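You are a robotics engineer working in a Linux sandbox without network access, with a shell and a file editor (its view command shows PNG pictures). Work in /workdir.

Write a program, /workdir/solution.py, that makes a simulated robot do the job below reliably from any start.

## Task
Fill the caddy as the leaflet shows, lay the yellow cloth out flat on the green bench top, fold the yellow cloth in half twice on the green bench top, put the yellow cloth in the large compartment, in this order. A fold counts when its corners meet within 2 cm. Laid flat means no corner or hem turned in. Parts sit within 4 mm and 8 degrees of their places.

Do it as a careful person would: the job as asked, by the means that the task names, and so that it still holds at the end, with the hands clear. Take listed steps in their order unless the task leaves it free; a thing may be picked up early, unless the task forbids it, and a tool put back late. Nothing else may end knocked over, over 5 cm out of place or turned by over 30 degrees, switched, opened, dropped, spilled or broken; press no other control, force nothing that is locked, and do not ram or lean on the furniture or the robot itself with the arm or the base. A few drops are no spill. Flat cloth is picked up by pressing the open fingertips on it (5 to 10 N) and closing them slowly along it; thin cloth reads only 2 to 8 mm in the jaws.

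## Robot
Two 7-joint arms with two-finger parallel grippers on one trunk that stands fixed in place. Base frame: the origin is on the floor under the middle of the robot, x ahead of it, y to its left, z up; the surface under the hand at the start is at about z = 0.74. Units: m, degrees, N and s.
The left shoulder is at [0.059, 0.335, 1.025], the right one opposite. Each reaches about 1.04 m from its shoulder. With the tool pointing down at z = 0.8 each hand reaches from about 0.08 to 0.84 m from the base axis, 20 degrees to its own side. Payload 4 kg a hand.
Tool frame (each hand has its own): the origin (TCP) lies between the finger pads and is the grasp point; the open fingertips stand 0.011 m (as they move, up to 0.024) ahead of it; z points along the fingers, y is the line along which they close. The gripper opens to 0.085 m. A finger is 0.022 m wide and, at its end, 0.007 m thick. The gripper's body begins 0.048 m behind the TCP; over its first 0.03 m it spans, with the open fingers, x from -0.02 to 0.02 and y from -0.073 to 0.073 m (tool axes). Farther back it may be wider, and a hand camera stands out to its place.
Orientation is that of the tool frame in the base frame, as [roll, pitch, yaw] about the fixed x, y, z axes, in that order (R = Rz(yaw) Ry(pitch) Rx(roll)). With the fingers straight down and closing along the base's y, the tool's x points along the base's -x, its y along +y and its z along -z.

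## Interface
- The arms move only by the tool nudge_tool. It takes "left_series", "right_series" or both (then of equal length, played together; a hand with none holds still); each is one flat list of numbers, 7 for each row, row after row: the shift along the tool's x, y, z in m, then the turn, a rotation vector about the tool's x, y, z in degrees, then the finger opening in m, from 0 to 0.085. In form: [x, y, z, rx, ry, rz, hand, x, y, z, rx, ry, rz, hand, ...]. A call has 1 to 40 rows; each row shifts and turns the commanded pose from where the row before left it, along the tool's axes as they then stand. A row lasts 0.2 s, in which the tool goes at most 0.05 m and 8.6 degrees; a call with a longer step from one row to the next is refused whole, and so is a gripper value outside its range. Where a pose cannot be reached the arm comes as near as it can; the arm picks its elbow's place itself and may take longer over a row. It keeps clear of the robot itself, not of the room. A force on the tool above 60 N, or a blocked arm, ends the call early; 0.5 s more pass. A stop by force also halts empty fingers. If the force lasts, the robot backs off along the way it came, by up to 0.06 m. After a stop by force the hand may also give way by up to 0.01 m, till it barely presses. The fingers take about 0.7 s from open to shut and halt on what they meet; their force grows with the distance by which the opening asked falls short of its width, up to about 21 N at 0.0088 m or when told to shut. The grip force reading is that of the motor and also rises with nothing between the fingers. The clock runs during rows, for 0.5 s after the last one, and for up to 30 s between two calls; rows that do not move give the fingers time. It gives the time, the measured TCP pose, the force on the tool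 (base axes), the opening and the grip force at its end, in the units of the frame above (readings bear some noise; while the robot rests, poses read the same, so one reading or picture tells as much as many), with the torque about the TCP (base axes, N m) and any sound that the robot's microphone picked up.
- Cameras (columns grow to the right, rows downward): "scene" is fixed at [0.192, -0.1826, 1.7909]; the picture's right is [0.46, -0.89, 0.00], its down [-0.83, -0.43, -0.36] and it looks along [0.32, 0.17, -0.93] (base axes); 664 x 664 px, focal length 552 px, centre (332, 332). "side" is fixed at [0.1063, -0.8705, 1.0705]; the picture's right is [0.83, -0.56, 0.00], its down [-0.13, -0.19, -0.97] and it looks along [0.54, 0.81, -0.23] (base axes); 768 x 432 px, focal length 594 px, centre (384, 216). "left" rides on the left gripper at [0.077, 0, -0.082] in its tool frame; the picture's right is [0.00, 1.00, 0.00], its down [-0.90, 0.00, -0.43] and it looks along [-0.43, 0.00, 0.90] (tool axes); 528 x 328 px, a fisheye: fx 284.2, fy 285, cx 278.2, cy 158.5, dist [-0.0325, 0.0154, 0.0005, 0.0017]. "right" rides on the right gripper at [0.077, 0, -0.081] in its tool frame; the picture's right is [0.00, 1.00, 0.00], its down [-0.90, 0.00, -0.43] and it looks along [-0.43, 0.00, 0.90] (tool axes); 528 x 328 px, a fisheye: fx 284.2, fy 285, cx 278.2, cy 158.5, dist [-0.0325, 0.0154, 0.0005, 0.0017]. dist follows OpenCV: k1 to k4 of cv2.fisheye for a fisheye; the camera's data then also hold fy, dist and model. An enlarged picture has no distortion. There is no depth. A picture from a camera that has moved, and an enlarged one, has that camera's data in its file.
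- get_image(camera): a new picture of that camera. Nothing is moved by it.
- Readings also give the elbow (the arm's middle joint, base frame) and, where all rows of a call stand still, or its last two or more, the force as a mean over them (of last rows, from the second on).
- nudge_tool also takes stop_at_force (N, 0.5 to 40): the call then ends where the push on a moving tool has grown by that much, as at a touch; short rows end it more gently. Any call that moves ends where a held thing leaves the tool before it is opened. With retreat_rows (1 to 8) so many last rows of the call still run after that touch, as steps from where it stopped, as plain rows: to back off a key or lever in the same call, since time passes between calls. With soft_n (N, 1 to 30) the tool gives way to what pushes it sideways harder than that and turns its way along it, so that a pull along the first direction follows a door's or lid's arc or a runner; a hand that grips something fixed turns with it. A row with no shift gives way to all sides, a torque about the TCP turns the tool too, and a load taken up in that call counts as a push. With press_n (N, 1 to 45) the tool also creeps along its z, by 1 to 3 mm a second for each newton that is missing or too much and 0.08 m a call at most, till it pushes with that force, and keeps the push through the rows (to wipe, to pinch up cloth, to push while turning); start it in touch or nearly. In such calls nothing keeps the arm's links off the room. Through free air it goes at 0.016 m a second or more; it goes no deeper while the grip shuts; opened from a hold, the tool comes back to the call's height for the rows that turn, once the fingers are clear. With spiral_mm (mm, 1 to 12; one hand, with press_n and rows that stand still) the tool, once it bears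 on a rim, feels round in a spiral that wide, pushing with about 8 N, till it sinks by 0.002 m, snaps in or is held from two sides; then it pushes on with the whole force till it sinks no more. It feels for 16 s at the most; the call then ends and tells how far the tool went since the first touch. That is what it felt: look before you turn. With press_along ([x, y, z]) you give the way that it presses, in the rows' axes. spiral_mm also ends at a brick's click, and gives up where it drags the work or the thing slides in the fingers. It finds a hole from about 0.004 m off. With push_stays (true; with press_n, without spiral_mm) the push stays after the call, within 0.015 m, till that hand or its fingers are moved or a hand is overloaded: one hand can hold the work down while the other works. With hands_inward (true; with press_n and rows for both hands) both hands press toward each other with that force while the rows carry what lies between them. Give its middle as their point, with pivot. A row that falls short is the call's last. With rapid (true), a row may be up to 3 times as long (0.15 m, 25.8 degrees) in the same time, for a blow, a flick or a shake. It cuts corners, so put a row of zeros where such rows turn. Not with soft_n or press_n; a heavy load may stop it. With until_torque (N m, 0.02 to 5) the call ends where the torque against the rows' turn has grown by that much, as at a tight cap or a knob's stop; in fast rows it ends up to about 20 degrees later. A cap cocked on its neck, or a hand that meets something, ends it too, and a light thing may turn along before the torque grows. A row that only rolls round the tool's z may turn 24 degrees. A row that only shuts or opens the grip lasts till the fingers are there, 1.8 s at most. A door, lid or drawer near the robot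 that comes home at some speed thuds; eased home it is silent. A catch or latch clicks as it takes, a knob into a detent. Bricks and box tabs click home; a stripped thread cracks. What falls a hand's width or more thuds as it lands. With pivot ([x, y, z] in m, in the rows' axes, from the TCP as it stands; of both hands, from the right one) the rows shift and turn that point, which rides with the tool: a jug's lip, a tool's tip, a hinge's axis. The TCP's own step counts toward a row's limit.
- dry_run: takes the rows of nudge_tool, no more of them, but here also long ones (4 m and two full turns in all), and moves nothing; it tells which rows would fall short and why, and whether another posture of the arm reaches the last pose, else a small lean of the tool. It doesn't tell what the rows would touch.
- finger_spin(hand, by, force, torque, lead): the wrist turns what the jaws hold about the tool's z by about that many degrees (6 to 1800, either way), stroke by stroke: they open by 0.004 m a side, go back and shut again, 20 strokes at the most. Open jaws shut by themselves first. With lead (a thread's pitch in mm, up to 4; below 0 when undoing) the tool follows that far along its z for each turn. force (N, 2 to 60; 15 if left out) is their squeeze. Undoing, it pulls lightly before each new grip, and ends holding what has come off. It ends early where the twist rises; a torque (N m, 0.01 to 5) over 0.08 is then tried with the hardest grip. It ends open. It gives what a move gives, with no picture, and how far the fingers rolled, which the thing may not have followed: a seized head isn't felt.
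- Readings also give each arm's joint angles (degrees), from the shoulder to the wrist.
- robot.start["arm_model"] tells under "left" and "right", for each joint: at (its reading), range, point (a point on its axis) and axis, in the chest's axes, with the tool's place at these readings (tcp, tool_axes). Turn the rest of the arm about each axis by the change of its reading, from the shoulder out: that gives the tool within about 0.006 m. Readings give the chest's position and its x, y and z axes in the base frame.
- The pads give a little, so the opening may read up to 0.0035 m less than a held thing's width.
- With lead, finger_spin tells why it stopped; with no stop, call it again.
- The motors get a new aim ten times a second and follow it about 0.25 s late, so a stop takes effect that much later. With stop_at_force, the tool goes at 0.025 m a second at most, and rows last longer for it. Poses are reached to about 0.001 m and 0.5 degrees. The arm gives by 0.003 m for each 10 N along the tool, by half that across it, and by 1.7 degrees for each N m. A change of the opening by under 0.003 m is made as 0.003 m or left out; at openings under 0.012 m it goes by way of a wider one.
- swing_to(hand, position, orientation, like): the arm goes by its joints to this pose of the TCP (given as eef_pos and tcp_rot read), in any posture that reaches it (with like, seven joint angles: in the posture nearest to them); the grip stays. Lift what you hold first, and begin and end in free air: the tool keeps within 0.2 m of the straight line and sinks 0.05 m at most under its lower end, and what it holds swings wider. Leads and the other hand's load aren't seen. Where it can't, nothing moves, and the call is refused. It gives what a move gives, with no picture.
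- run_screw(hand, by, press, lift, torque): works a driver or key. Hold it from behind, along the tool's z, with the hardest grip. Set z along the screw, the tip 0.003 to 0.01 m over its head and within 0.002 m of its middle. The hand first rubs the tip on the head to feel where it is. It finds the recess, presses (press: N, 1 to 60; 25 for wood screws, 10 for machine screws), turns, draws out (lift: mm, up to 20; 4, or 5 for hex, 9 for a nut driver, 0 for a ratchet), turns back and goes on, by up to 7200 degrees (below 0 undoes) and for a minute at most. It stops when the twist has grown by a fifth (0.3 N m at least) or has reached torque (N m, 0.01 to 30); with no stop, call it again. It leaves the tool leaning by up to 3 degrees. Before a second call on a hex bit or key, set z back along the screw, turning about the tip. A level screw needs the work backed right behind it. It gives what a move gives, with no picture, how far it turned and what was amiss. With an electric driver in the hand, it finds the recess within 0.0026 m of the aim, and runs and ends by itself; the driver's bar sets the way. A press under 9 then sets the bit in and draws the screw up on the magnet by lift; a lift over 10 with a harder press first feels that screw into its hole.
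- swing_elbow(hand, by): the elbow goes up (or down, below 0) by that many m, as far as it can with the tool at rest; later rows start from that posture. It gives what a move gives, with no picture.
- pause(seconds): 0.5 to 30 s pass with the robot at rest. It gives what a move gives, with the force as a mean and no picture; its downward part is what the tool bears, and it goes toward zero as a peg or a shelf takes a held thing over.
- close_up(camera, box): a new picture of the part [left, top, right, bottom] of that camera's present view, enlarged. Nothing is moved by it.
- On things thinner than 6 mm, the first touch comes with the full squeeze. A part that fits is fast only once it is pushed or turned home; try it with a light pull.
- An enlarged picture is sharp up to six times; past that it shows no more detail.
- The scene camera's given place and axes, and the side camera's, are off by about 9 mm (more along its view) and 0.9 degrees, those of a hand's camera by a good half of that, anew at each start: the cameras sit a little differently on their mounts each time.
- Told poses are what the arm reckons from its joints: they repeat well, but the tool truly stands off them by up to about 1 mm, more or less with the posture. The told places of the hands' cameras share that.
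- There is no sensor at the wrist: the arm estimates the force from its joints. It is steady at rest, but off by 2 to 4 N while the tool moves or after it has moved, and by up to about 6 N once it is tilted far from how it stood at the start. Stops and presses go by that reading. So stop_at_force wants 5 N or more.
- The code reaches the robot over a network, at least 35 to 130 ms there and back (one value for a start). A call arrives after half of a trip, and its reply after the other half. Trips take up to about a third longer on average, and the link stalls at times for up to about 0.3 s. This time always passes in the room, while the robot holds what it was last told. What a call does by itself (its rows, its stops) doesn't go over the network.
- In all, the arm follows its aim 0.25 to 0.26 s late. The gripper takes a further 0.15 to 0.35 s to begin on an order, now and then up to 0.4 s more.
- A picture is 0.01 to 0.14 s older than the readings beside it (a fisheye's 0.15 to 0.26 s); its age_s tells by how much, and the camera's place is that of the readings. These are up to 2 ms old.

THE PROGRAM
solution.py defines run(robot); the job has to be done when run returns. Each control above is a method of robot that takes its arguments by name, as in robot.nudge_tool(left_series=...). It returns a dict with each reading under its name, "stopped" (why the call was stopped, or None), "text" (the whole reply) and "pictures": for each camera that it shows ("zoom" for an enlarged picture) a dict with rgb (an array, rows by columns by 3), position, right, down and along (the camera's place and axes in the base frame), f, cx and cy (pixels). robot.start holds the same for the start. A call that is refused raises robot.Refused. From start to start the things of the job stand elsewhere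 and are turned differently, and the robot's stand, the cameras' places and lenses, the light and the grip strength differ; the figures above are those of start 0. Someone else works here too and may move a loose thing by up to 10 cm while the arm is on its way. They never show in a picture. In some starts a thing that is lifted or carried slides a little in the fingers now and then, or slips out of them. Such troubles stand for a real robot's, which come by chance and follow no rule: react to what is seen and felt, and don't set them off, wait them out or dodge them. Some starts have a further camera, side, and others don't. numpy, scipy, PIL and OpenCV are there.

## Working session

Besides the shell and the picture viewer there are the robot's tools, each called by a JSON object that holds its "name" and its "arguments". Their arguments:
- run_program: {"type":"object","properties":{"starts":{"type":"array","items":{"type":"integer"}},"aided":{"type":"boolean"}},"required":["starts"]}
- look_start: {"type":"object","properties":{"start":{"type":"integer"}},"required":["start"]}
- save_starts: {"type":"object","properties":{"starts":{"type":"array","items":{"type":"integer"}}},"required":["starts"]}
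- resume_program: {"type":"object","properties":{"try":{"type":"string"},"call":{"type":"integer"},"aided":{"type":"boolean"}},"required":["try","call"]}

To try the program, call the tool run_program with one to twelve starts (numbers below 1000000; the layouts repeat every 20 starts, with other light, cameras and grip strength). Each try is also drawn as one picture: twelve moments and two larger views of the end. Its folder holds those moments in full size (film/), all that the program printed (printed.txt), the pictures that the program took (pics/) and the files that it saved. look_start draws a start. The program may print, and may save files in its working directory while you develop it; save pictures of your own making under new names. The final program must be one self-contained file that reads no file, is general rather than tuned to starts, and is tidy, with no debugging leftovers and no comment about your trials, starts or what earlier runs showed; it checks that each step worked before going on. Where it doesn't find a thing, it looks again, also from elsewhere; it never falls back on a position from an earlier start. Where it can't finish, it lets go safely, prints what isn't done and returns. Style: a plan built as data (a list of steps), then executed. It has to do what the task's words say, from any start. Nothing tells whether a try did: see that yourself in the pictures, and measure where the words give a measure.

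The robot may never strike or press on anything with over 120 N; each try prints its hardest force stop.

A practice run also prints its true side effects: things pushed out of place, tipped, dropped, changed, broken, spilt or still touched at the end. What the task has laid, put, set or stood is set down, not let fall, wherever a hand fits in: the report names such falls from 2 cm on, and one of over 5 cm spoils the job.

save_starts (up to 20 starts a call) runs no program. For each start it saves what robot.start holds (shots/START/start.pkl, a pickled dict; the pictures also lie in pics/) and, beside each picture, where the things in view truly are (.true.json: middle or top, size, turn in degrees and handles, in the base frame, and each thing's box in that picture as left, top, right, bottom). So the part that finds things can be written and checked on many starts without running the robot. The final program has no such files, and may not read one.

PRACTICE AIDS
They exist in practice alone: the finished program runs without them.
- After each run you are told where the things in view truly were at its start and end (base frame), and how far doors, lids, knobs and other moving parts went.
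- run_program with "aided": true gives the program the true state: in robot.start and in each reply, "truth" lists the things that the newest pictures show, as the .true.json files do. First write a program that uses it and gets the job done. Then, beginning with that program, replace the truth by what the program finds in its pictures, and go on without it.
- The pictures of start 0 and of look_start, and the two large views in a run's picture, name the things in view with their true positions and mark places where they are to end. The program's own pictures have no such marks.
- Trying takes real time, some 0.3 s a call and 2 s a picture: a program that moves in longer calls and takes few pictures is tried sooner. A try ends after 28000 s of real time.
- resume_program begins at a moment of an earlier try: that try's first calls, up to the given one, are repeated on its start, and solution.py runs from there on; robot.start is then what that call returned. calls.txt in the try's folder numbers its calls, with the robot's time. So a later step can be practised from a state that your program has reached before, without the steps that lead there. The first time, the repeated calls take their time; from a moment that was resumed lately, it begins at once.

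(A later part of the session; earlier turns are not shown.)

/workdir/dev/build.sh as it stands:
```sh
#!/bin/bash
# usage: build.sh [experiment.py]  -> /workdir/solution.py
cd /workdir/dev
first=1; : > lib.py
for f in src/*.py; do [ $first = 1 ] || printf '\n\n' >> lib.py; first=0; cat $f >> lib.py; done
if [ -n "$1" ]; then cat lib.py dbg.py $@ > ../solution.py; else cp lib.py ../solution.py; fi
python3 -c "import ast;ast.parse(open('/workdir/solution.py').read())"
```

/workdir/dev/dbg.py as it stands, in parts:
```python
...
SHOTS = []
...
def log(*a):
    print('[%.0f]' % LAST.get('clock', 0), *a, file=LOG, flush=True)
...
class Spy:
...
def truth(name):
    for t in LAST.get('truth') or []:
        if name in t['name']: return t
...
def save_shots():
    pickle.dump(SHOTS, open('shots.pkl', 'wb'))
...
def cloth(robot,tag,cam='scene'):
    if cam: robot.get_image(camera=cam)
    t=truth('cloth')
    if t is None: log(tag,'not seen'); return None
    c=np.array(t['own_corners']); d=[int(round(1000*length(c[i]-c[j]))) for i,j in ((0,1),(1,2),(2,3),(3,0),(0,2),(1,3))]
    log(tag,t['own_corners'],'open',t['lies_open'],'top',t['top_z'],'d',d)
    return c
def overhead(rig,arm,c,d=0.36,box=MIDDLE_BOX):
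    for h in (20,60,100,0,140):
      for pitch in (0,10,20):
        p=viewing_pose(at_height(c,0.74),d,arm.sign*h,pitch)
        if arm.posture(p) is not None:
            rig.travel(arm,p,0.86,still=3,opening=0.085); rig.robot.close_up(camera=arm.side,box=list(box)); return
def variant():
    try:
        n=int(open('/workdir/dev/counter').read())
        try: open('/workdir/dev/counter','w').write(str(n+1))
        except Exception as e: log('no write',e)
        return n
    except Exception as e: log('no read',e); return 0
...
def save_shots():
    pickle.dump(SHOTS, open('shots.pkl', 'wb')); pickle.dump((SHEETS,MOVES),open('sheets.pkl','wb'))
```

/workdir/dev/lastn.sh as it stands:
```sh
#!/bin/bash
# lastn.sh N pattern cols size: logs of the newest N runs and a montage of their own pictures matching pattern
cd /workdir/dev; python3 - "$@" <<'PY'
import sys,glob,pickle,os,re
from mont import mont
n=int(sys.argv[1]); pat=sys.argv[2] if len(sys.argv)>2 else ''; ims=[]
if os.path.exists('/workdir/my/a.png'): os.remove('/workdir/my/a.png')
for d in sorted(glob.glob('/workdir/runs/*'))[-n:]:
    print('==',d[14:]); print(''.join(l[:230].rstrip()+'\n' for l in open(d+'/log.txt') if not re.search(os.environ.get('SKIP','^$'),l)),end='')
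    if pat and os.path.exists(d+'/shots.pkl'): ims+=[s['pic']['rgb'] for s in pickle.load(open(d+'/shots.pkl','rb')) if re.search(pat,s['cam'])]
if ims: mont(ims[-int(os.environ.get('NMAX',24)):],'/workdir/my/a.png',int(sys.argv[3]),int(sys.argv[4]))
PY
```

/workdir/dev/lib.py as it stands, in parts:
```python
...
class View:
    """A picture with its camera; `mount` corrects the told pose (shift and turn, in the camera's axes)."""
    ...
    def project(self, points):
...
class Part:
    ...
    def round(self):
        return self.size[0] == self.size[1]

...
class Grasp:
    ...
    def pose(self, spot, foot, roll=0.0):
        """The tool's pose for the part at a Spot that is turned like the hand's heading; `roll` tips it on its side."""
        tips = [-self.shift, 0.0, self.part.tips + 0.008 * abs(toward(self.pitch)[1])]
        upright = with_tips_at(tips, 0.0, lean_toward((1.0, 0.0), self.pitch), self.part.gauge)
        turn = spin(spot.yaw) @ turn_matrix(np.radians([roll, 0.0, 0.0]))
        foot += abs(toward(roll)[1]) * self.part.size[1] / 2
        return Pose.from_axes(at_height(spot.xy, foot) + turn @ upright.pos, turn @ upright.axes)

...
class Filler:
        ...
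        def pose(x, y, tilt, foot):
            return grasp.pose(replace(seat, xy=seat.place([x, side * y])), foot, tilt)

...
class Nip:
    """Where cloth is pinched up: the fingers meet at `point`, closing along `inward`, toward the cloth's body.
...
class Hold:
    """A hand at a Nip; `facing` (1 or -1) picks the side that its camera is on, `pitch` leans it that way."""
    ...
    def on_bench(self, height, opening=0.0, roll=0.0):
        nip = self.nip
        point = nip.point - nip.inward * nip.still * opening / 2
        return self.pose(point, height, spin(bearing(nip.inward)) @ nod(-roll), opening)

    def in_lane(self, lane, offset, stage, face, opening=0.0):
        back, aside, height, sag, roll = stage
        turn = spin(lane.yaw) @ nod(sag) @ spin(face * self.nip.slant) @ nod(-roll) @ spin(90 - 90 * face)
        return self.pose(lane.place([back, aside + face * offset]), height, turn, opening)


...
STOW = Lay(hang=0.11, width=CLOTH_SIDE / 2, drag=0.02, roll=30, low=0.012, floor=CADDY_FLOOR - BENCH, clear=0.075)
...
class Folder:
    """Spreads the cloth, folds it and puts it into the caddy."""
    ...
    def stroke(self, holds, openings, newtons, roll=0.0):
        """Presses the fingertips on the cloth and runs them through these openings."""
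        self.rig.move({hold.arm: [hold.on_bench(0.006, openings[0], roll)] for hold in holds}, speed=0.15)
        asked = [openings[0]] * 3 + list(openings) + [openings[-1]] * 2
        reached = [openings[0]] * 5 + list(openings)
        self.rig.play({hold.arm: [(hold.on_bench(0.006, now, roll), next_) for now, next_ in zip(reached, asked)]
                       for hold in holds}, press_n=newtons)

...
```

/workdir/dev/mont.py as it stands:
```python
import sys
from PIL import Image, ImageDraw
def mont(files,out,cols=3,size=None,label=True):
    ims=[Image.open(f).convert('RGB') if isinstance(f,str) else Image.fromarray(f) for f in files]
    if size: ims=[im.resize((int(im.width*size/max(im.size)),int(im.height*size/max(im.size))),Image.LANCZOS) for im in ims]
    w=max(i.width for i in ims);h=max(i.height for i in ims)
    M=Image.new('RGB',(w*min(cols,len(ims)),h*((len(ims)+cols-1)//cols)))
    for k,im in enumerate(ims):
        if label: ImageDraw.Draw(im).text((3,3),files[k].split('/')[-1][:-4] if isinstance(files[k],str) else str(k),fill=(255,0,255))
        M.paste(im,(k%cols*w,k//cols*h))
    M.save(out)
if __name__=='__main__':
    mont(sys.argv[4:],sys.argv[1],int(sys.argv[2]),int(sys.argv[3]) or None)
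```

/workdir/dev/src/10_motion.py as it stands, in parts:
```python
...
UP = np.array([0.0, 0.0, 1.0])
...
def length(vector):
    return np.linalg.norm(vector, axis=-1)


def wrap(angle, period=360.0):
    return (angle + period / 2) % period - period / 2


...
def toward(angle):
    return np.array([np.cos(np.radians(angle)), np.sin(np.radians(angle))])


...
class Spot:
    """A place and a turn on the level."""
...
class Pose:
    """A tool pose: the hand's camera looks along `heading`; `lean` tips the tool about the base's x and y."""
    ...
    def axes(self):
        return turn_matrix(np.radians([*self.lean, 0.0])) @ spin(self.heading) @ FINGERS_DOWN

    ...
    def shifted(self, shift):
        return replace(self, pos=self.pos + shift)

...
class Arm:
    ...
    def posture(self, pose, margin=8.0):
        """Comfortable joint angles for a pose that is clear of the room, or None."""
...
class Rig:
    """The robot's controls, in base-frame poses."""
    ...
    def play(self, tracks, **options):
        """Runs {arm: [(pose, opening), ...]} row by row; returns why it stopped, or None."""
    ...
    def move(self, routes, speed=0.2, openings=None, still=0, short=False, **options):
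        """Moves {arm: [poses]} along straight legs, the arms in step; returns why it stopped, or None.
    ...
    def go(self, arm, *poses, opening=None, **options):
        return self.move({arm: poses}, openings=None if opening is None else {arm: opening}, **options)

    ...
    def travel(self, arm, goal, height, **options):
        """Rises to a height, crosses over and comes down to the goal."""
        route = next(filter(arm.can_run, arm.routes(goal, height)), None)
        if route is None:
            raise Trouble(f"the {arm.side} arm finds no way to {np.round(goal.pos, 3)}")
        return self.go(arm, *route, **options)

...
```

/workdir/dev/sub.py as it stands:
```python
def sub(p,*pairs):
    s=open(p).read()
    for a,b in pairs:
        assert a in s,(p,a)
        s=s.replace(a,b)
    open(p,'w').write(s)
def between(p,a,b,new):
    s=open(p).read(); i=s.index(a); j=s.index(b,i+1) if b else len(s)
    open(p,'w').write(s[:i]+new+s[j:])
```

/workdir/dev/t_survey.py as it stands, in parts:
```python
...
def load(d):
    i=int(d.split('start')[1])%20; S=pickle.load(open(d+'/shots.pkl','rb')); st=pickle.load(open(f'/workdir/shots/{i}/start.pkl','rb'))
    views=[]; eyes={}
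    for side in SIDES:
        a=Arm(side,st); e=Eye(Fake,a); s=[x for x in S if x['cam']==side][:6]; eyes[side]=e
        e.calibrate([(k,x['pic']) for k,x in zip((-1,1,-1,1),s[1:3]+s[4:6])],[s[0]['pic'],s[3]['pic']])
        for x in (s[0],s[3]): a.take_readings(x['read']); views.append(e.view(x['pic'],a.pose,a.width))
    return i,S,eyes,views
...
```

View /workdir/my/a.png

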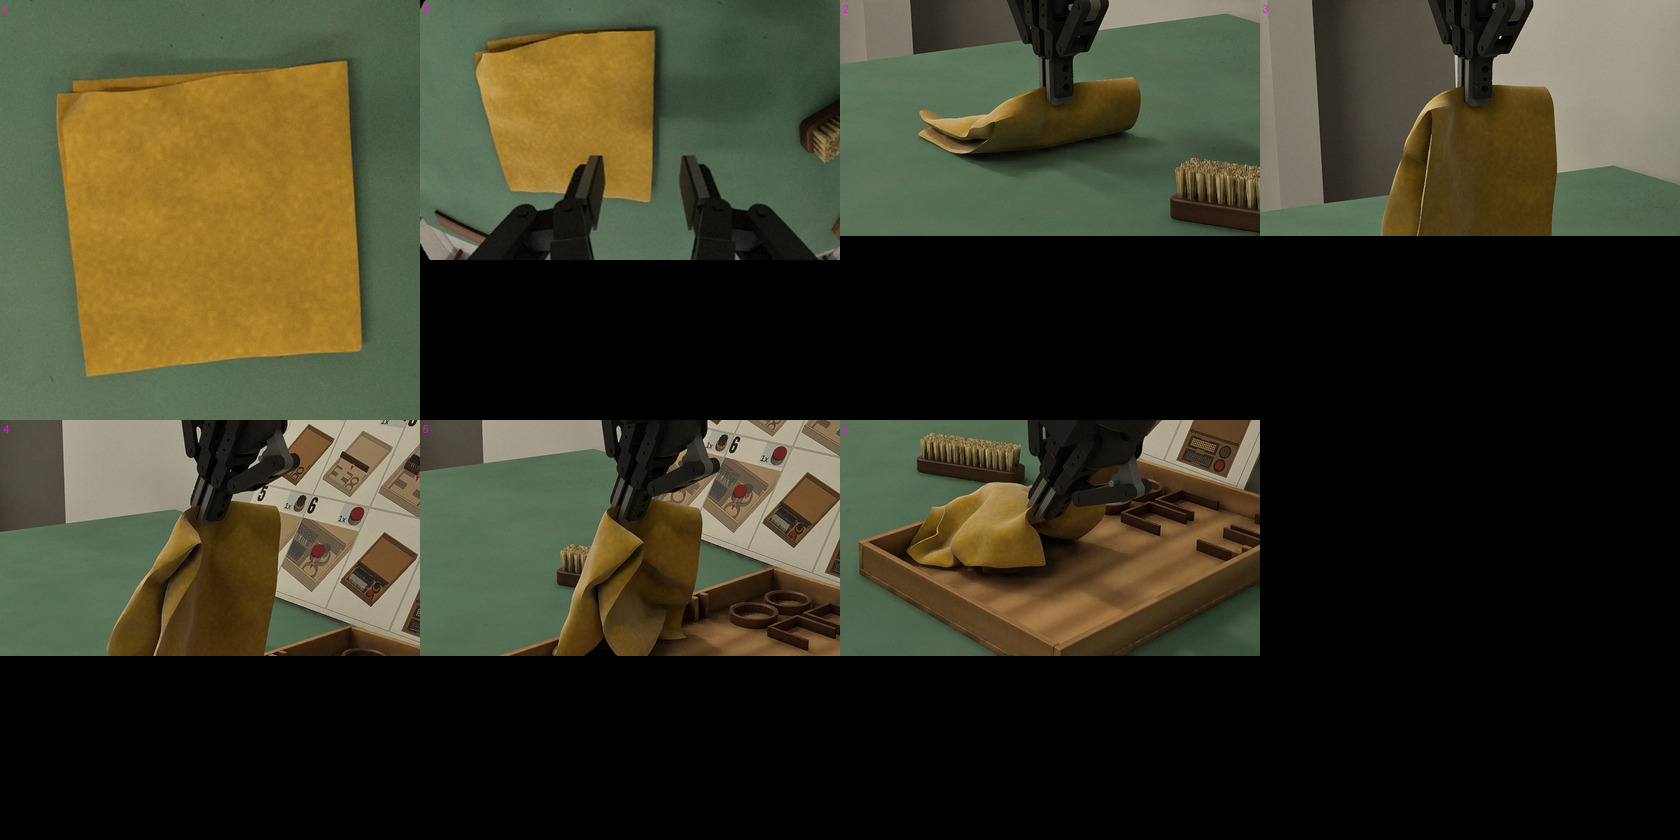

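```bash
cd /workdir/dev; cat > e17.py <<'E'
def side(robot,p,r=0.12):
    v=View(SIDE[0]); u=v.project(p); k=r*v.focal[0]/length(p-v.origin)
    robot.close_up(camera='side',box=[float(x) for x in np.clip((u[0]-k,u[1]-k*0.7,u[0]+k,u[1]+k*0.7),0,(768,432,768,432))])
SIDE=[]
def run(robot):
  robot=Spy(robot); rig=Rig(robot); L,R=rig.left,rig.right; k=variant(); log('variant',k)
  try:
    SIDE.append(robot.get_image(camera='side')['pictures']['side']); del SHOTS[:]
    c=cloth(robot,'start',None); m=np.array(truth('cloth')['centre'][:2]); log(m)
    F=Folder.__new__(Folder); F.rig=rig
    yaw,span,off=((90,0.06,(0,0)),(0,0.06,(0,0)),(90,0.045,(0,0)),(0,0.045,(0,0)))[k]
    rig.go(L,Pose(np.array([0.35,0.5,1.0]),90))
    nip=Nip(m+off,toward(yaw),span=span,still=0.0)
    h=next(h for p in (0,10,-10) for f in (-1,1) if R.posture((h:=Hold(R,nip,f,p)).on_bench(0.0)) is not None and wrap(h.on_bench(0).heading+90)**2<=91**2)
    rig.travel(R,h.on_bench(0.06,span),0.88,opening=span)
    def look(tag): side(robot,R.pose.pos-0.02*UP); log(tag,R.width,R.force); cloth(robot,tag,None)
    F.stroke([h],np.linspace(span,0,11),8); look('pinched')
    rig.go(R,h.on_bench(0.05),speed=0.1); look('lift')
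    rig.go(R,h.on_bench(0.13),speed=0.1); look('up')
    g=replace(h,nip=replace(nip,point=np.array([0.544,-0.348]),inward=toward(yaw+7)))
    rig.go(R,g.on_bench(0.13),speed=0.15,still=2); look('over')
    rig.go(R,g.on_bench(0.045),speed=0.08); look('low')
    rig.go(R,g.on_bench(0.014),speed=0.05); look('down')
    ws=np.linspace(0.008,span+0.02,11)
    rig.play({R:[(g.on_bench(0.012,a),b) for a,b in zip([0]*5+list(ws),[0]*3+list(ws)+[ws[-1]]*2)]},press_n=5); look('spread')
    rig.go(R,g.on_bench(0.1,ws[-1]),speed=0.1); side(robot,np.array([0.544,-0.348,0.76])); cloth(robot,'off',None)
    overhead(rig,R,np.array([0.544,-0.348])); cloth(robot,'end',None)
  except Trouble as e: log(e)
  finally: save_shots()
E
./build.sh e17.py; echo 0 > counter
```

```text
(no output)
```

{"name": "resume_program", "arguments": {"try": "045_start0", "call": 146, "aided": true}}

```text
start 0: the program ran to its end; ended at 351 s after 22 calls; force stops 0; side effects: caddy brush black on the floor; caddy dauber on the floor; caddy tin on the floor; picture: runs/053_start0/film.png
truly, at the start (base frame, m): wooden caddy middle [0.602, -0.34, 0.755], turned 97.0 degrees; divider middle [0.385, 0.171, 0.758], turned -89.0 degrees; cream shoe brush middle [0.63, -0.097, 0.759], turned 122.0 degrees; black shoe brush middle [0.472, 0.231, 0.759], turned -76.0 degrees; round dauber middle [0.569, 0.365, 0.758], turned 64.0 degrees; red wax tin middle [0.533, 0.113, 0.752], turned -120.0 degrees; yellow cloth middle [0.663, 0.229, 0.763], its own corners [[0.652, 0.242, 0.741], [0.665, 0.139, 0.741], [0.658, 0.328, 0.757], [0.635, 0.34, 0.741]], 21% lying open; green bench top top [0.68, -0.1, 0.74], turned -90.0 degrees; large compartment top [0.544, -0.348, 0.746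], turned 97.0 degrees
truly, at the end (base frame, m): wooden caddy middle [0.602, -0.34, 0.755], turned 97.0 degrees; divider middle [0.375, 0.355, 0.744], turned -98.0 degrees; cream shoe brush middle [0.631, -0.097, 0.759], turned 121.0 degrees; round dauber middle [0.271, 0.933, 0.017], turned 158.0 degrees; red wax tin middle [0.287, 0.566, 0.012], turned -48.0 degrees; yellow cloth middle [0.544, -0.344, 0.754], its own corners [[0.598, -0.272, 0.747], [0.594, -0.277, 0.751], [0.611, -0.307, 0.747], [0.587, -0.292, 0.747]], 23% lying open; green bench top top [0.68, -0.1, 0.74], turned -90.0 degrees; large compartment top [0.544, -0.348, 0.746], turned 97.0 degrees
```

{"name": "resume_program", "arguments": {"try": "045_start0", "call": 146, "aided": true}}

```text
start 0: the program ran to its end; ended at 351 s after 22 calls; force stops 0; side effects: caddy brush black on the floor; caddy dauber on the floor; caddy tin on the floor; picture: runs/054_start0/film.png
truly, at the start (base frame, m): wooden caddy middle [0.602, -0.34, 0.755], turned 97.0 degrees; divider middle [0.385, 0.171, 0.758], turned -89.0 degrees; cream shoe brush middle [0.63, -0.097, 0.759], turned 122.0 degrees; black shoe brush middle [0.472, 0.231, 0.759], turned -76.0 degrees; round dauber middle [0.569, 0.365, 0.758], turned 64.0 degrees; red wax tin middle [0.533, 0.113, 0.752], turned -120.0 degrees; yellow cloth middle [0.663, 0.229, 0.763], its own corners [[0.652, 0.242, 0.741], [0.665, 0.139, 0.741], [0.658, 0.328, 0.757], [0.635, 0.34, 0.741]], 21% lying open; green bench top top [0.68, -0.1, 0.74], turned -90.0 degrees; large compartment top [0.544, -0.348, 0.746], turned 97.0 degrees
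truly, at the end (base frame, m): wooden caddy middle [0.602, -0.34, 0.755], turned 97.0 degrees; divider middle [0.375, 0.355, 0.744], turned -98.0 degrees; cream shoe brush middle [0.631, -0.097, 0.759], turned 121.0 degrees; round dauber middle [0.271, 0.933, 0.017], turned 158.0 degrees; red wax tin middle [0.287, 0.566, 0.012], turned -48.0 degrees; yellow cloth middle [0.556, -0.343, 0.754], its own corners [[0.616, -0.272, 0.76], [0.611, -0.285, 0.76], [0.571, -0.272, 0.747], [0.603, -0.294, 0.75]], 24% lying open; green bench top top [0.68, -0.1, 0.74], turned -90.0 degrees; large compartment top [0.544, -0.348, 0.746], turned 97.0 degrees
```

```bash
cd /workdir/dev; NMAX=24 ./lastn.sh 2 'side|left|right' 6 300 | sed 's/\[\[.*\]\]//'
```

```text
== 053_start0
[313] variant 0
[313] start  open 0.26 top 0.761 d [10, 13, 16, 4, 15, 10]
[313] [0.597 0.179]
[327] pinched 0.0089 [-0.2  2.4  8.1]
[327] pinched  open 0.18 top 0.776 d [10, 16, 17, 5, 13, 11]
[329] lift 0.0053 [-0.8  1.5  0.3]
[329] lift  open 0.12 top 0.811 d [11, 15, 13, 4, 11, 13]
[331] up 0.0053 [-0.1  0.9 -0.6]
[331] up  open 0.1 top 0.899 d [13, 19, 16, 4, 14, 15]
[336] over 0.0053 [0.37 0.19 0.19]
[336] over  open 0.1 top 0.898 d [13, 19, 16, 4, 13, 15]
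[338] low 0.0053 [-0.1  1.1  0.5]
[338] low  open 0.12 top 0.813 d [12, 22, 26, 14, 25, 13]
[339] down 0.0053 [-1.   0.6 11.2]
[339] down  open 0.14 top 0.793 d [11, 28, 28, 22, 35, 14]
[343] spread 0.0808 [-0.6  1.5  6.4]
[343] spread  open 0.23 top 0.77 d [8, 38, 29, 24, 39, 18]
[345] off  open 0.23 top 0.769 d [8, 35, 28, 23, 37, 17]
[351] end  open 0.23 top 0.769 d [8, 35, 28, 23, 37, 17]
== 054_start0
[313] variant 1
[313] start  open 0.26 top 0.761 d [10, 13, 16, 4, 15, 10]
[313] [0.597 0.179]
[328] pinched 0.0084 [-1.4 -0.5  9.6]
[328] pinched  open 0.19 top 0.782 d [17, 25, 24, 4, 22, 15]
[329] lift 0.0056 [ 1.1  1.2 -0.6]
[329] lift  open 0.13 top 0.819 d [19, 30, 20, 6, 24, 16]
[331] up 0.0056 [-0.8  0.6  0. ]
[331] up  open 0.11 top 0.898 d [19, 41, 35, 6, 39, 16]
[336] over 0.0056 [0.48 0.62 1.08]
[336] over  open 0.11 top 0.901 d [20, 41, 34, 6, 38, 17]
[338] low 0.0056 [ 1.1 -0.3  0.5]
[338] low  open 0.13 top 0.817 d [20, 21, 15, 7, 20, 16]
[340] down 0.0056 [ 0.5 -0.8  4.7]
[340] down  open 0.16 top 0.793 d [18, 40, 36, 30, 43, 16]
[345] spread 0.0811 [-0.9  0.5  5.3]
[345] spread  open 0.23 top 0.78 d [14, 53, 39, 30, 54, 22]
[347] off  open 0.24 top 0.779 d [14, 44, 39, 27, 47, 16]
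[351] end  open 0.24 top 0.779 d [14, 44, 39, 27, 47, 16]
```

View /workdir/my/a.png

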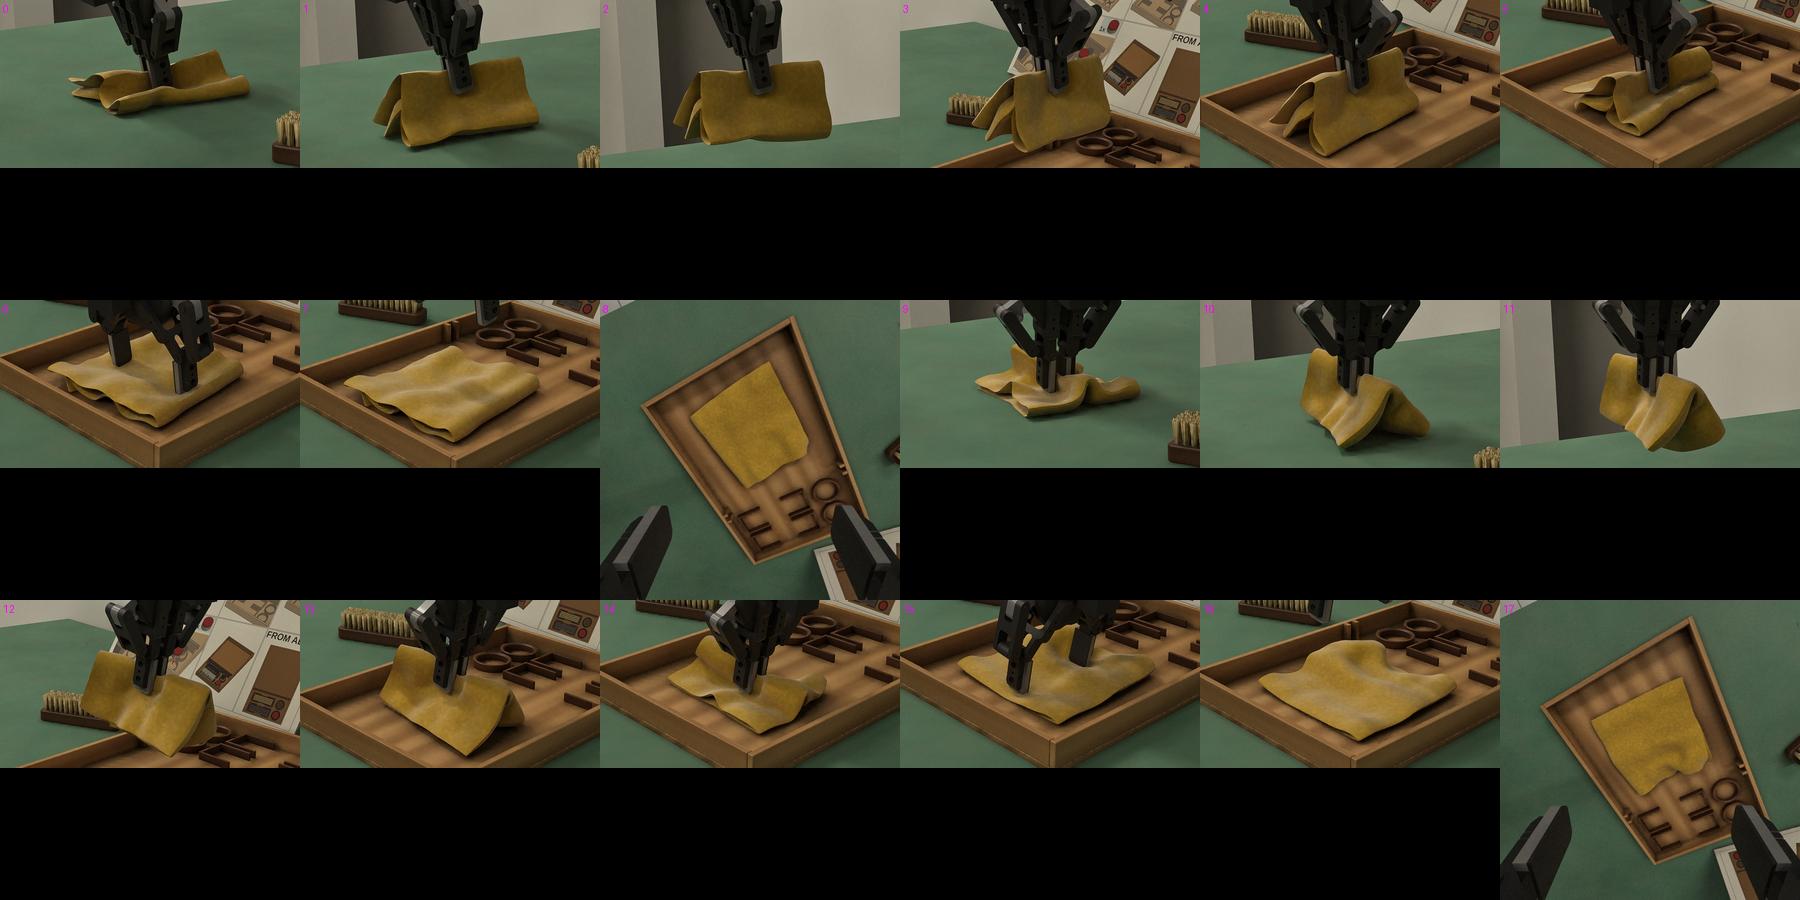

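```bash
cd /workdir/dev; python3 - <<'E'
from sub import *
sub('e17.py',
("yaw,span,off=((90,0.06,(0,0)),(0,0.06,(0,0)),(90,0.045,(0,0)),(0,0.045,(0,0)))[k]",
 "yaw=92; span,back,drag,roll=((0.06,0.028,0.012,0),(0.06,0.012,0.015,0),(0.06,0.028,0.012,20))[k]; off=-back*toward(yaw)"))
between('e17.py',"    g=replace(h,nip","    rig.go(R,g.on_bench(0.1,ws[-1])",
'''    w=0.073+back-span/2; d=toward(97); end=np.array([0.544,-0.348])+d*(0.061-w)
    def G(b): return replace(h,nip=replace(nip,point=end+d*b,inward=d,still=1.0))
    rig.go(R,G(w+drag).on_bench(0.14),speed=0.15,still=2); look('over')
    rig.go(R,G(w+drag).on_bench(w+0.022),G((w+drag)*0.5).on_bench(0.006+w*0.72,0,roll),speed=0.06); look('mid')
    rig.go(R,G(-0.002).on_bench(0.03,0,roll),speed=0.06); look('low')
    g=G(0); rig.go(R,g.on_bench(0.016),speed=0.05); look('down')
    ws=np.linspace(0.008,span+0.006,11)
    rig.play({R:[(g.on_bench(0.012,a),b) for a,b in zip([0]*5+list(ws),[0]*3+list(ws)+[ws[-1]]*2)]},press_n=5); look('spread')
''')
E
grep -n "ws\[-1\]" e17.py; ./build.sh e17.py; echo 0 > counter
```

```text
27:    rig.play({R:[(g.on_bench(0.012,a),b) for a,b in zip([0]*5+list(ws),[0]*3+list(ws)+[ws[-1]]*2)]},press_n=5); look('spread')
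28:    rig.go(R,g.on_bench(0.1,ws[-1]),speed=0.1); side(robot,np.array([0.544,-0.348,0.76])); cloth(robot,'off',None)
```

{"name": "resume_program", "arguments": {"try": "045_start0", "call": 146, "aided": true}}

```text
start 0: the program ran to its end; ended at 352 s after 24 calls; force stops 0; side effects: caddy brush black on the floor; caddy dauber on the floor; caddy tin on the floor; picture: runs/055_start0/film.png
truly, at the start (base frame, m): wooden caddy middle [0.602, -0.34, 0.755], turned 97.0 degrees; divider middle [0.385, 0.171, 0.758], turned -89.0 degrees; cream shoe brush middle [0.63, -0.097, 0.759], turned 122.0 degrees; black shoe brush middle [0.472, 0.231, 0.759], turned -76.0 degrees; round dauber middle [0.569, 0.365, 0.758], turned 64.0 degrees; red wax tin middle [0.533, 0.113, 0.752], turned -120.0 degrees; yellow cloth middle [0.663, 0.229, 0.763], its own corners [[0.652, 0.242, 0.741], [0.665, 0.139, 0.741], [0.658, 0.328, 0.757], [0.635, 0.34, 0.741]], 21% lying open; green bench top top [0.68, -0.1, 0.74], turned -90.0 degrees; large compartment top [0.544, -0.348, 0.746], turned 97.0 degrees
truly, at the end (base frame, m): wooden caddy middle [0.602, -0.34, 0.755], turned 97.0 degrees; divider middle [0.375, 0.355, 0.744], turned -98.0 degrees; cream shoe brush middle [0.631, -0.097, 0.759], turned 121.0 degrees; round dauber middle [0.271, 0.933, 0.017], turned 158.0 degrees; red wax tin middle [0.287, 0.566, 0.012], turned -48.0 degrees; yellow cloth middle [0.546, -0.326, 0.757], its own corners [[0.604, -0.27, 0.761], [0.6, -0.287, 0.752], [0.588, -0.211, 0.77], [0.601, -0.269, 0.759]], 26% lying open; green bench top top [0.68, -0.1, 0.74], turned -90.0 degrees; large compartment top [0.544, -0.348, 0.746], turned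 97.0 degrees
```

{"name": "resume_program", "arguments": {"try": "045_start0", "call": 146, "aided": true}}

```text
start 0: the program ran to its end; ended at 352 s after 24 calls; force stops 0; side effects: caddy brush black on the floor; caddy dauber on the floor; caddy tin on the floor; picture: runs/056_start0/film.png
truly, at the start (base frame, m): wooden caddy middle [0.602, -0.34, 0.755], turned 97.0 degrees; divider middle [0.385, 0.171, 0.758], turned -89.0 degrees; cream shoe brush middle [0.63, -0.097, 0.759], turned 122.0 degrees; black shoe brush middle [0.472, 0.231, 0.759], turned -76.0 degrees; round dauber middle [0.569, 0.365, 0.758], turned 64.0 degrees; red wax tin middle [0.533, 0.113, 0.752], turned -120.0 degrees; yellow cloth middle [0.663, 0.229, 0.763], its own corners [[0.652, 0.242, 0.741], [0.665, 0.139, 0.741], [0.658, 0.328, 0.757], [0.635, 0.34, 0.741]], 21% lying open; green bench top top [0.68, -0.1, 0.74], turned -90.0 degrees; large compartment top [0.544, -0.348, 0.746], turned 97.0 degrees
truly, at the end (base frame, m): wooden caddy middle [0.602, -0.34, 0.755], turned 97.0 degrees; divider middle [0.375, 0.355, 0.744], turned -98.0 degrees; cream shoe brush middle [0.631, -0.097, 0.759], turned 121.0 degrees; round dauber middle [0.271, 0.933, 0.017], turned 158.0 degrees; red wax tin middle [0.287, 0.566, 0.012], turned -48.0 degrees; yellow cloth middle [0.543, -0.337, 0.759], its own corners [[0.605, -0.285, 0.756], [0.6, -0.293, 0.754], [0.61, -0.285, 0.747], [0.604, -0.285, 0.755]], 16% lying open; green bench top top [0.68, -0.1, 0.74], turned -90.0 degrees; large compartment top [0.544, -0.348, 0.746], turned 97.0 degrees
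```

```bash
cd /workdir/dev; NMAX=24 ./lastn.sh 2 'side' 5 340 | sed 's/\[\[.*\]\]//' | grep -v -E '^\[[0-9]*\] [a-z]* 0\.0[0-9]* \['; python3 - <<'E'
import pickle,glob
from mont import mont
import cv2,numpy as np
ims=[s['pic']['rgb'] for d in sorted(glob.glob('/workdir/runs/*'))[-2:] for s in pickle.load(open(d+'/shots.pkl','rb')) if s['cam']=='side']
rows=[np.hstack([cv2.resize(i,(340,200)) for i in (ims+ims[:5])[k:k+5]]) for k in (1,4,10,13)]
cv2.imwrite('/workdir/my/a.png',np.vstack(rows[1::2])[...,::-1])
E
```

```text
== 055_start0
[313] variant 0
[313] start  open 0.26 top 0.761 d [10, 13, 16, 4, 15, 10]
[313] [0.597 0.179]
[326] pinched  open 0.21 top 0.773 d [40, 38, 17, 4, 15, 40]
[328] lift  open 0.2 top 0.811 d [31, 50, 22, 4, 23, 31]
[328]   unreachable? right [0.598  0.151  0.8936] -178 [ 0. -0.]
[330] up  open 0.16 top 0.871 d [25, 74, 55, 7, 58, 29]
[334] over  open 0.15 top 0.908 d [23, 91, 65, 9, 69, 26]
[337] mid  open 0.2 top 0.825 d [17, 71, 53, 3, 55, 18]
[339] low  open 0.23 top 0.799 d [19, 80, 62, 4, 65, 19]
[340] down  open 0.23 top 0.793 d [18, 80, 61, 4, 64, 19]
[344] spread  open 0.25 top 0.793 d [19, 80, 61, 4, 62, 19]
[346] off  open 0.26 top 0.791 d [20, 79, 60, 4, 62, 19]
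[352] end  open 0.26 top 0.791 d [20, 79, 60, 4, 62, 19]
== 056_start0
[313] variant 1
[313] start  open 0.26 top 0.761 d [10, 13, 16, 4, 15, 10]
[313] [0.597 0.179]
[326] pinched  open 0.18 top 0.788 d [10, 15, 12, 4, 10, 11]
[328] lift  open 0.13 top 0.824 d [12, 20, 15, 5, 15, 14]
[330] up  open 0.11 top 0.904 d [13, 30, 20, 7, 21, 16]
[335] over  open 0.11 top 0.917 d [14, 31, 21, 8, 21, 17]
[338] mid  open 0.14 top 0.823 d [11, 16, 13, 5, 12, 9]
[340] low  open 0.14 top 0.808 d [10, 16, 9, 2, 11, 9]
[340] down  open 0.14 top 0.798 d [10, 15, 9, 1, 10, 10]
[344] spread  open 0.15 top 0.788 d [10, 16, 10, 2, 11, 9]
[346] off  open 0.16 top 0.786 d [10, 15, 10, 1, 10, 9]
[352] end  open 0.16 top 0.786 d [10, 15, 10, 1, 10, 9]
```

View /workdir/my/a.png

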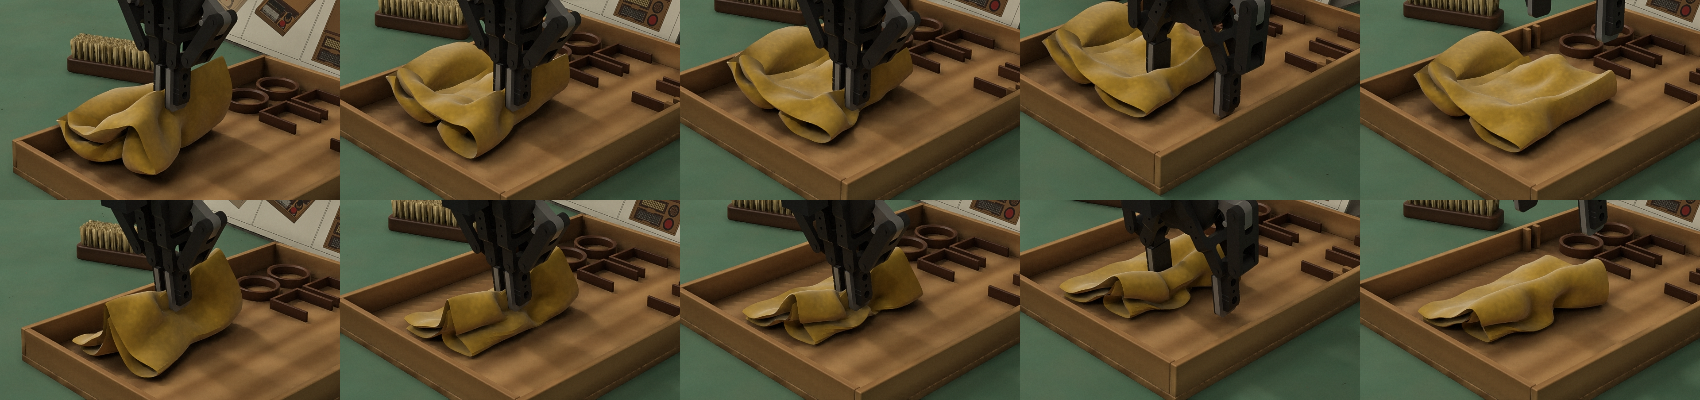

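```bash
cd /workdir/dev; python3 - <<'E'
from sub import *
sub('e17.py',("span,back,drag,roll=((0.06,0.028,0.012,0),(0.06,0.012,0.015,0),(0.06,0.028,0.012,20))[k]","span,back,drag,roll=((0.06,0.008,0.012,0),(0.06,0.008,0.015,-25),(0.075,0.0,0.012,-25))[k]"))
between('e17.py',"    w=0.073+back-span/2","    ws=np.linspace(0.008",
'''    d=toward(97); end=np.array([0.544,-0.348])-d*back
    def G(b): return replace(h,nip=replace(nip,point=end+d*b,inward=d))
    rig.go(R,G(0.024).on_bench(0.12),G(0.024).on_bench(0.08,0,roll),speed=0.15,still=2); look('over')
    rig.go(R,G(-0.012).on_bench(0.05,0,roll),speed=0.05); look('mid')
    rig.go(R,G(0.008).on_bench(0.032,0,roll),speed=0.05); look('low')
    g=G(0); rig.go(R,g.on_bench(0.018),speed=0.05); look('down')
''')
sub('e17.py',("span+0.006,11","span+0.02,11"))
E
cat > strip.py <<'E'
import pickle,glob,sys,cv2,numpy as np
n,first=int(sys.argv[1]),int(sys.argv[2])
rows=[]
for d in sorted(glob.glob('/workdir/runs/*'))[-n:]:
    ims=[cv2.resize(s['pic']['rgb'],(300,190)) for s in pickle.load(open(d+'/shots.pkl','rb')) if s['cam']=='side'][first:first+6]
    rows.append(np.hstack(ims+[np.zeros_like(ims[0])]*(6-len(ims))))
cv2.imwrite('/workdir/my/a.png',np.vstack(rows)[...,::-1])
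E
./build.sh e17.py; echo 0 > counter
```

```text
(no output)
```

{"name": "resume_program", "arguments": {"try": "045_start0", "call": 146, "aided": true}}

```text
start 0: the program ran to its end; ended at 351 s after 24 calls; force stops 0; side effects: caddy brush black on the floor; caddy dauber on the floor; caddy tin on the floor; picture: runs/057_start0/film.png
truly, at the start (base frame, m): wooden caddy middle [0.602, -0.34, 0.755], turned 97.0 degrees; divider middle [0.385, 0.171, 0.758], turned -89.0 degrees; cream shoe brush middle [0.63, -0.097, 0.759], turned 122.0 degrees; black shoe brush middle [0.472, 0.231, 0.759], turned -76.0 degrees; round dauber middle [0.569, 0.365, 0.758], turned 64.0 degrees; red wax tin middle [0.533, 0.113, 0.752], turned -120.0 degrees; yellow cloth middle [0.663, 0.229, 0.763], its own corners [[0.652, 0.242, 0.741], [0.665, 0.139, 0.741], [0.658, 0.328, 0.757], [0.635, 0.34, 0.741]], 21% lying open; green bench top top [0.68, -0.1, 0.74], turned -90.0 degrees; large compartment top [0.544, -0.348, 0.746], turned 97.0 degrees
truly, at the end (base frame, m): wooden caddy middle [0.602, -0.34, 0.755], turned 97.0 degrees; divider middle [0.375, 0.355, 0.744], turned -98.0 degrees; cream shoe brush middle [0.631, -0.097, 0.759], turned 121.0 degrees; round dauber middle [0.271, 0.933, 0.017], turned 158.0 degrees; red wax tin middle [0.287, 0.566, 0.012], turned -48.0 degrees; yellow cloth middle [0.546, -0.299, 0.754], its own corners [[0.607, -0.309, 0.751], [0.592, -0.311, 0.751], [0.629, -0.212, 0.743], [0.619, -0.197, 0.752]], 31% lying open; green bench top top [0.68, -0.1, 0.74], turned -90.0 degrees; large compartment top [0.544, -0.348, 0.746], turned 97.0 degrees
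```

{"name": "resume_program", "arguments": {"try": "045_start0", "call": 146, "aided": true}}

```text
start 0: the program ran to its end; ended at 354 s after 24 calls; force stops 0; side effects: caddy brush black on the floor; caddy dauber on the floor; caddy tin on the floor; picture: runs/058_start0/film.png
truly, at the start (base frame, m): wooden caddy middle [0.602, -0.34, 0.755], turned 97.0 degrees; divider middle [0.385, 0.171, 0.758], turned -89.0 degrees; cream shoe brush middle [0.63, -0.097, 0.759], turned 122.0 degrees; black shoe brush middle [0.472, 0.231, 0.759], turned -76.0 degrees; round dauber middle [0.569, 0.365, 0.758], turned 64.0 degrees; red wax tin middle [0.533, 0.113, 0.752], turned -120.0 degrees; yellow cloth middle [0.663, 0.229, 0.763], its own corners [[0.652, 0.242, 0.741], [0.665, 0.139, 0.741], [0.658, 0.328, 0.757], [0.635, 0.34, 0.741]], 21% lying open; green bench top top [0.68, -0.1, 0.74], turned -90.0 degrees; large compartment top [0.544, -0.348, 0.746], turned 97.0 degrees
truly, at the end (base frame, m): wooden caddy middle [0.602, -0.34, 0.755], turned 97.0 degrees; divider middle [0.375, 0.355, 0.744], turned -98.0 degrees; cream shoe brush middle [0.631, -0.097, 0.759], turned 121.0 degrees; round dauber middle [0.271, 0.933, 0.017], turned 158.0 degrees; red wax tin middle [0.287, 0.566, 0.012], turned -48.0 degrees; yellow cloth middle [0.544, -0.3, 0.756], its own corners [[0.603, -0.29, 0.75], [0.592, -0.296, 0.751], [0.611, -0.209, 0.752], [0.601, -0.2, 0.769]], 27% lying open; green bench top top [0.68, -0.1, 0.74], turned -90.0 degrees; large compartment top [0.544, -0.348, 0.746], turned 97.0 degrees
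```

```bash
cd /workdir/dev; ./lastn.sh 2 | sed 's/\[\[.*\]\]//' | grep -v -E '^\[[0-9]*\] [a-z]* 0\.0[0-9]* \['; python3 strip.py 2 3
```

```text
== 057_start0
[313] variant 0
[313] start  open 0.26 top 0.761 d [10, 13, 16, 4, 15, 10]
[313] [0.597 0.179]
[326] pinched  open 0.19 top 0.784 d [11, 13, 17, 5, 14, 11]
[327] lift  open 0.18 top 0.81 d [12, 22, 18, 14, 11, 21]
[329] up  open 0.15 top 0.884 d [14, 95, 17, 83, 88, 87]
[334] over  open 0.27 top 0.837 d [8, 110, 21, 115, 104, 120]
[336] mid  open 0.3 top 0.808 d [8, 124, 16, 123, 118, 127]
[338] low  open 0.28 top 0.794 d [9, 124, 16, 122, 117, 128]
[339] down  open 0.3 top 0.787 d [8, 127, 16, 127, 121, 132]
[343] spread  open 0.26 top 0.782 d [15, 105, 20, 113, 100, 116]
[345] off  open 0.31 top 0.777 d [15, 106, 20, 113, 100, 117]
[351] end  open 0.31 top 0.777 d [15, 106, 20, 113, 100, 117]
== 058_start0
[313] variant 1
[313] start  open 0.26 top 0.761 d [10, 13, 16, 4, 15, 10]
[313] [0.597 0.179]
[327] pinched  open 0.19 top 0.775 d [13, 13, 19, 5, 15, 14]
[329] lift  open 0.18 top 0.809 d [14, 21, 20, 6, 15, 18]
[330] up  open 0.15 top 0.885 d [20, 84, 19, 63, 69, 77]
[336] over  open 0.24 top 0.837 d [16, 106, 19, 99, 91, 114]
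[338] mid  open 0.29 top 0.809 d [14, 117, 19, 106, 103, 120]
[340] low  open 0.28 top 0.799 d [16, 115, 19, 105, 100, 119]
[341] down  open 0.29 top 0.786 d [13, 110, 19, 104, 99, 114]
[346] spread  open 0.26 top 0.787 d [13, 89, 22, 92, 80, 99]
[348] off  open 0.27 top 0.789 d [13, 89, 22, 92, 81, 98]
[354] end  open 0.27 top 0.789 d [13, 89, 22, 92, 81, 98]
```

View /workdir/my/a.png

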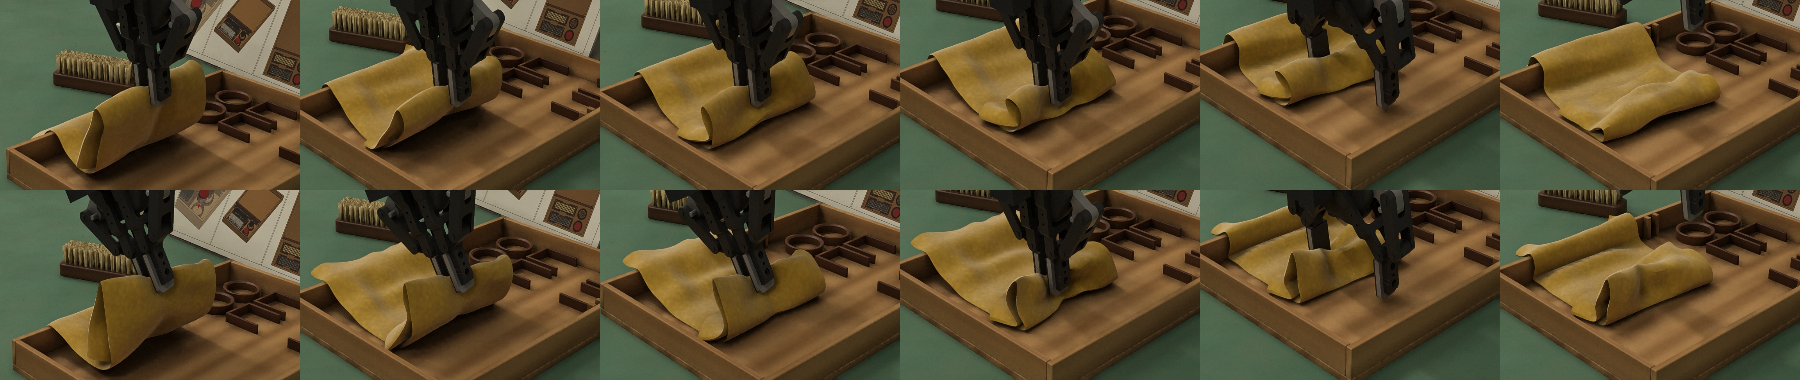

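```bash
cd /workdir/dev
cat > e18.py <<'E'
def side(robot,p,r=0.12):
    v=View(SIDE[0]); u=v.project(p); k=r*v.focal[0]/length(p-v.origin)
    robot.close_up(camera='side',box=[float(x) for x in np.clip((u[0]-k,u[1]-k*0.65,u[0]+k,u[1]+k*0.65),0,(768,432,768,432))])
SIDE=[]
def run(robot):
  robot=Spy(robot); rig=Rig(robot); L,R=rig.left,rig.right; k=variant(); log('variant',k)
  try:
    SIDE.append(robot.get_image(camera='side')['pictures']['side']); del SHOTS[:]
    F=Folder.__new__(Folder); F.rig=rig
    depth,span,tilt=((0.05,0.066,0),(0.05,0.066,8),(0.034,0.048,8),(0.062,0.078,6))[k]
    rig.go(L,Pose(np.array([0.35,0.5,1.0]),90))
    d=toward(90); nip=Nip(np.array([0.598,0.100])+d*depth,d,span=span)
    h=Hold(R,nip,1,0)
    rig.travel(R,h.on_bench(0.06,span),0.88,opening=span)
    def look(tag,r=0.12,dz=0.04):
        tip=R.pose.pos+0.024*R.pose.axes[:,2]; side(robot,tip-dz*UP,r); t=truth('cloth'); log(tag,R.width,R.force.round(),'deep',round(1000*(t['top_z']-tip[2])),'corners',((np.array(t['own_corners'])-tip)*1000).round().tolist()); cloth(robot,tag,None)
    ws=np.linspace(span,0,11)
    rig.move({R:[h.on_bench(0.008,span,tilt)]},speed=0.15)
    asked=[span]*3+list(ws)+[0]*2; reached=[span]*5+list(ws)
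    rig.play({R:[(h.on_bench(0.008,a,tilt*0+np.degrees(np.arctan2(span*np.tan(np.radians(tilt)),max(a,span)))),b) for a,b in zip(reached,asked)]},press_n=8); look('pinched',0.06,-0.01)
    rig.play({R:[(R.aim.shifted(0.001*n*UP),0.0) for n in (1,2,3,4,5,6,6,6)]}); look('eased',0.06,-0.01)
    rig.go(R,h.on_bench(0.05),h.on_bench(0.2),speed=0.1); look('up',0.14,0.07)
    lane=Spot(np.array([0.544,-0.348])-0.07*toward(97),97)
    P=lambda *s,o=0.0:h.in_lane(lane,0,s,1,o)
    rig.go(R,P(0.13,0,0.2,90,90),speed=0.15,still=2)
    rig.go(R,P(0.125,0,0.142,75,90),speed=0.08); look('touch',0.14,0.08)
    rig.go(R,P(0.055,0,0.072,40,67),P(0,0,0.02,0,22),speed=0.08,still=1); look('down',0.13,0)
    keys=[P(now/2,0,0.02+0.2*now,0,22,o=now) for now in (0,0,0.008,0.016,0.024)]
    rig.play({R:list(zip(keys,(0.008,0.016,0.024,0.024,0.024)))})
    rig.go(R,P(-0.012,0,0.055,0,22,o=0.024),P(-0.015,0,0.12,0,10,o=0.024),speed=0.08); side(robot,np.array([0.544,-0.348,0.76])); cloth(robot,'off',None)
  except Trouble as e: log(e)
  finally: save_shots()
E
./build.sh e18.py; echo 0 > counter
```

```text
(no output)
```

{"name": "resume_program", "arguments": {"try": "045_start0", "call": 146, "aided": true}}

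```text
start 0: the program ran to its end; ended at 346 s after 18 calls; force stops 0; side effects: caddy brush black on the floor; caddy dauber on the floor; caddy tin on the floor; picture: runs/059_start0/film.png
truly, at the start (base frame, m): wooden caddy middle [0.602, -0.34, 0.755], turned 97.0 degrees; divider middle [0.385, 0.171, 0.758], turned -89.0 degrees; cream shoe brush middle [0.63, -0.097, 0.759], turned 122.0 degrees; black shoe brush middle [0.472, 0.231, 0.759], turned -76.0 degrees; round dauber middle [0.569, 0.365, 0.758], turned 64.0 degrees; red wax tin middle [0.533, 0.113, 0.752], turned -120.0 degrees; yellow cloth middle [0.663, 0.229, 0.763], its own corners [[0.652, 0.242, 0.741], [0.665, 0.139, 0.741], [0.658, 0.328, 0.757], [0.635, 0.34, 0.741]], 21% lying open; green bench top top [0.68, -0.1, 0.74], turned -90.0 degrees; large compartment top [0.544, -0.348, 0.746], turned 97.0 degrees
truly, at the end (base frame, m): wooden caddy middle [0.602, -0.34, 0.755], turned 97.0 degrees; divider middle [0.375, 0.355, 0.744], turned -98.0 degrees; cream shoe brush middle [0.631, -0.097, 0.759], turned 121.0 degrees; round dauber middle [0.271, 0.933, 0.017], turned 158.0 degrees; red wax tin middle [0.287, 0.566, 0.012], turned -48.0 degrees; yellow cloth middle [0.547, -0.372, 0.755], its own corners [[0.611, -0.308, 0.749], [0.605, -0.317, 0.75], [0.605, -0.289, 0.747], [0.58, -0.294, 0.759]], 24% lying open; green bench top top [0.68, -0.1, 0.74], turned -90.0 degrees; large compartment top [0.544, -0.348, 0.746], turned 97.0 degrees
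```

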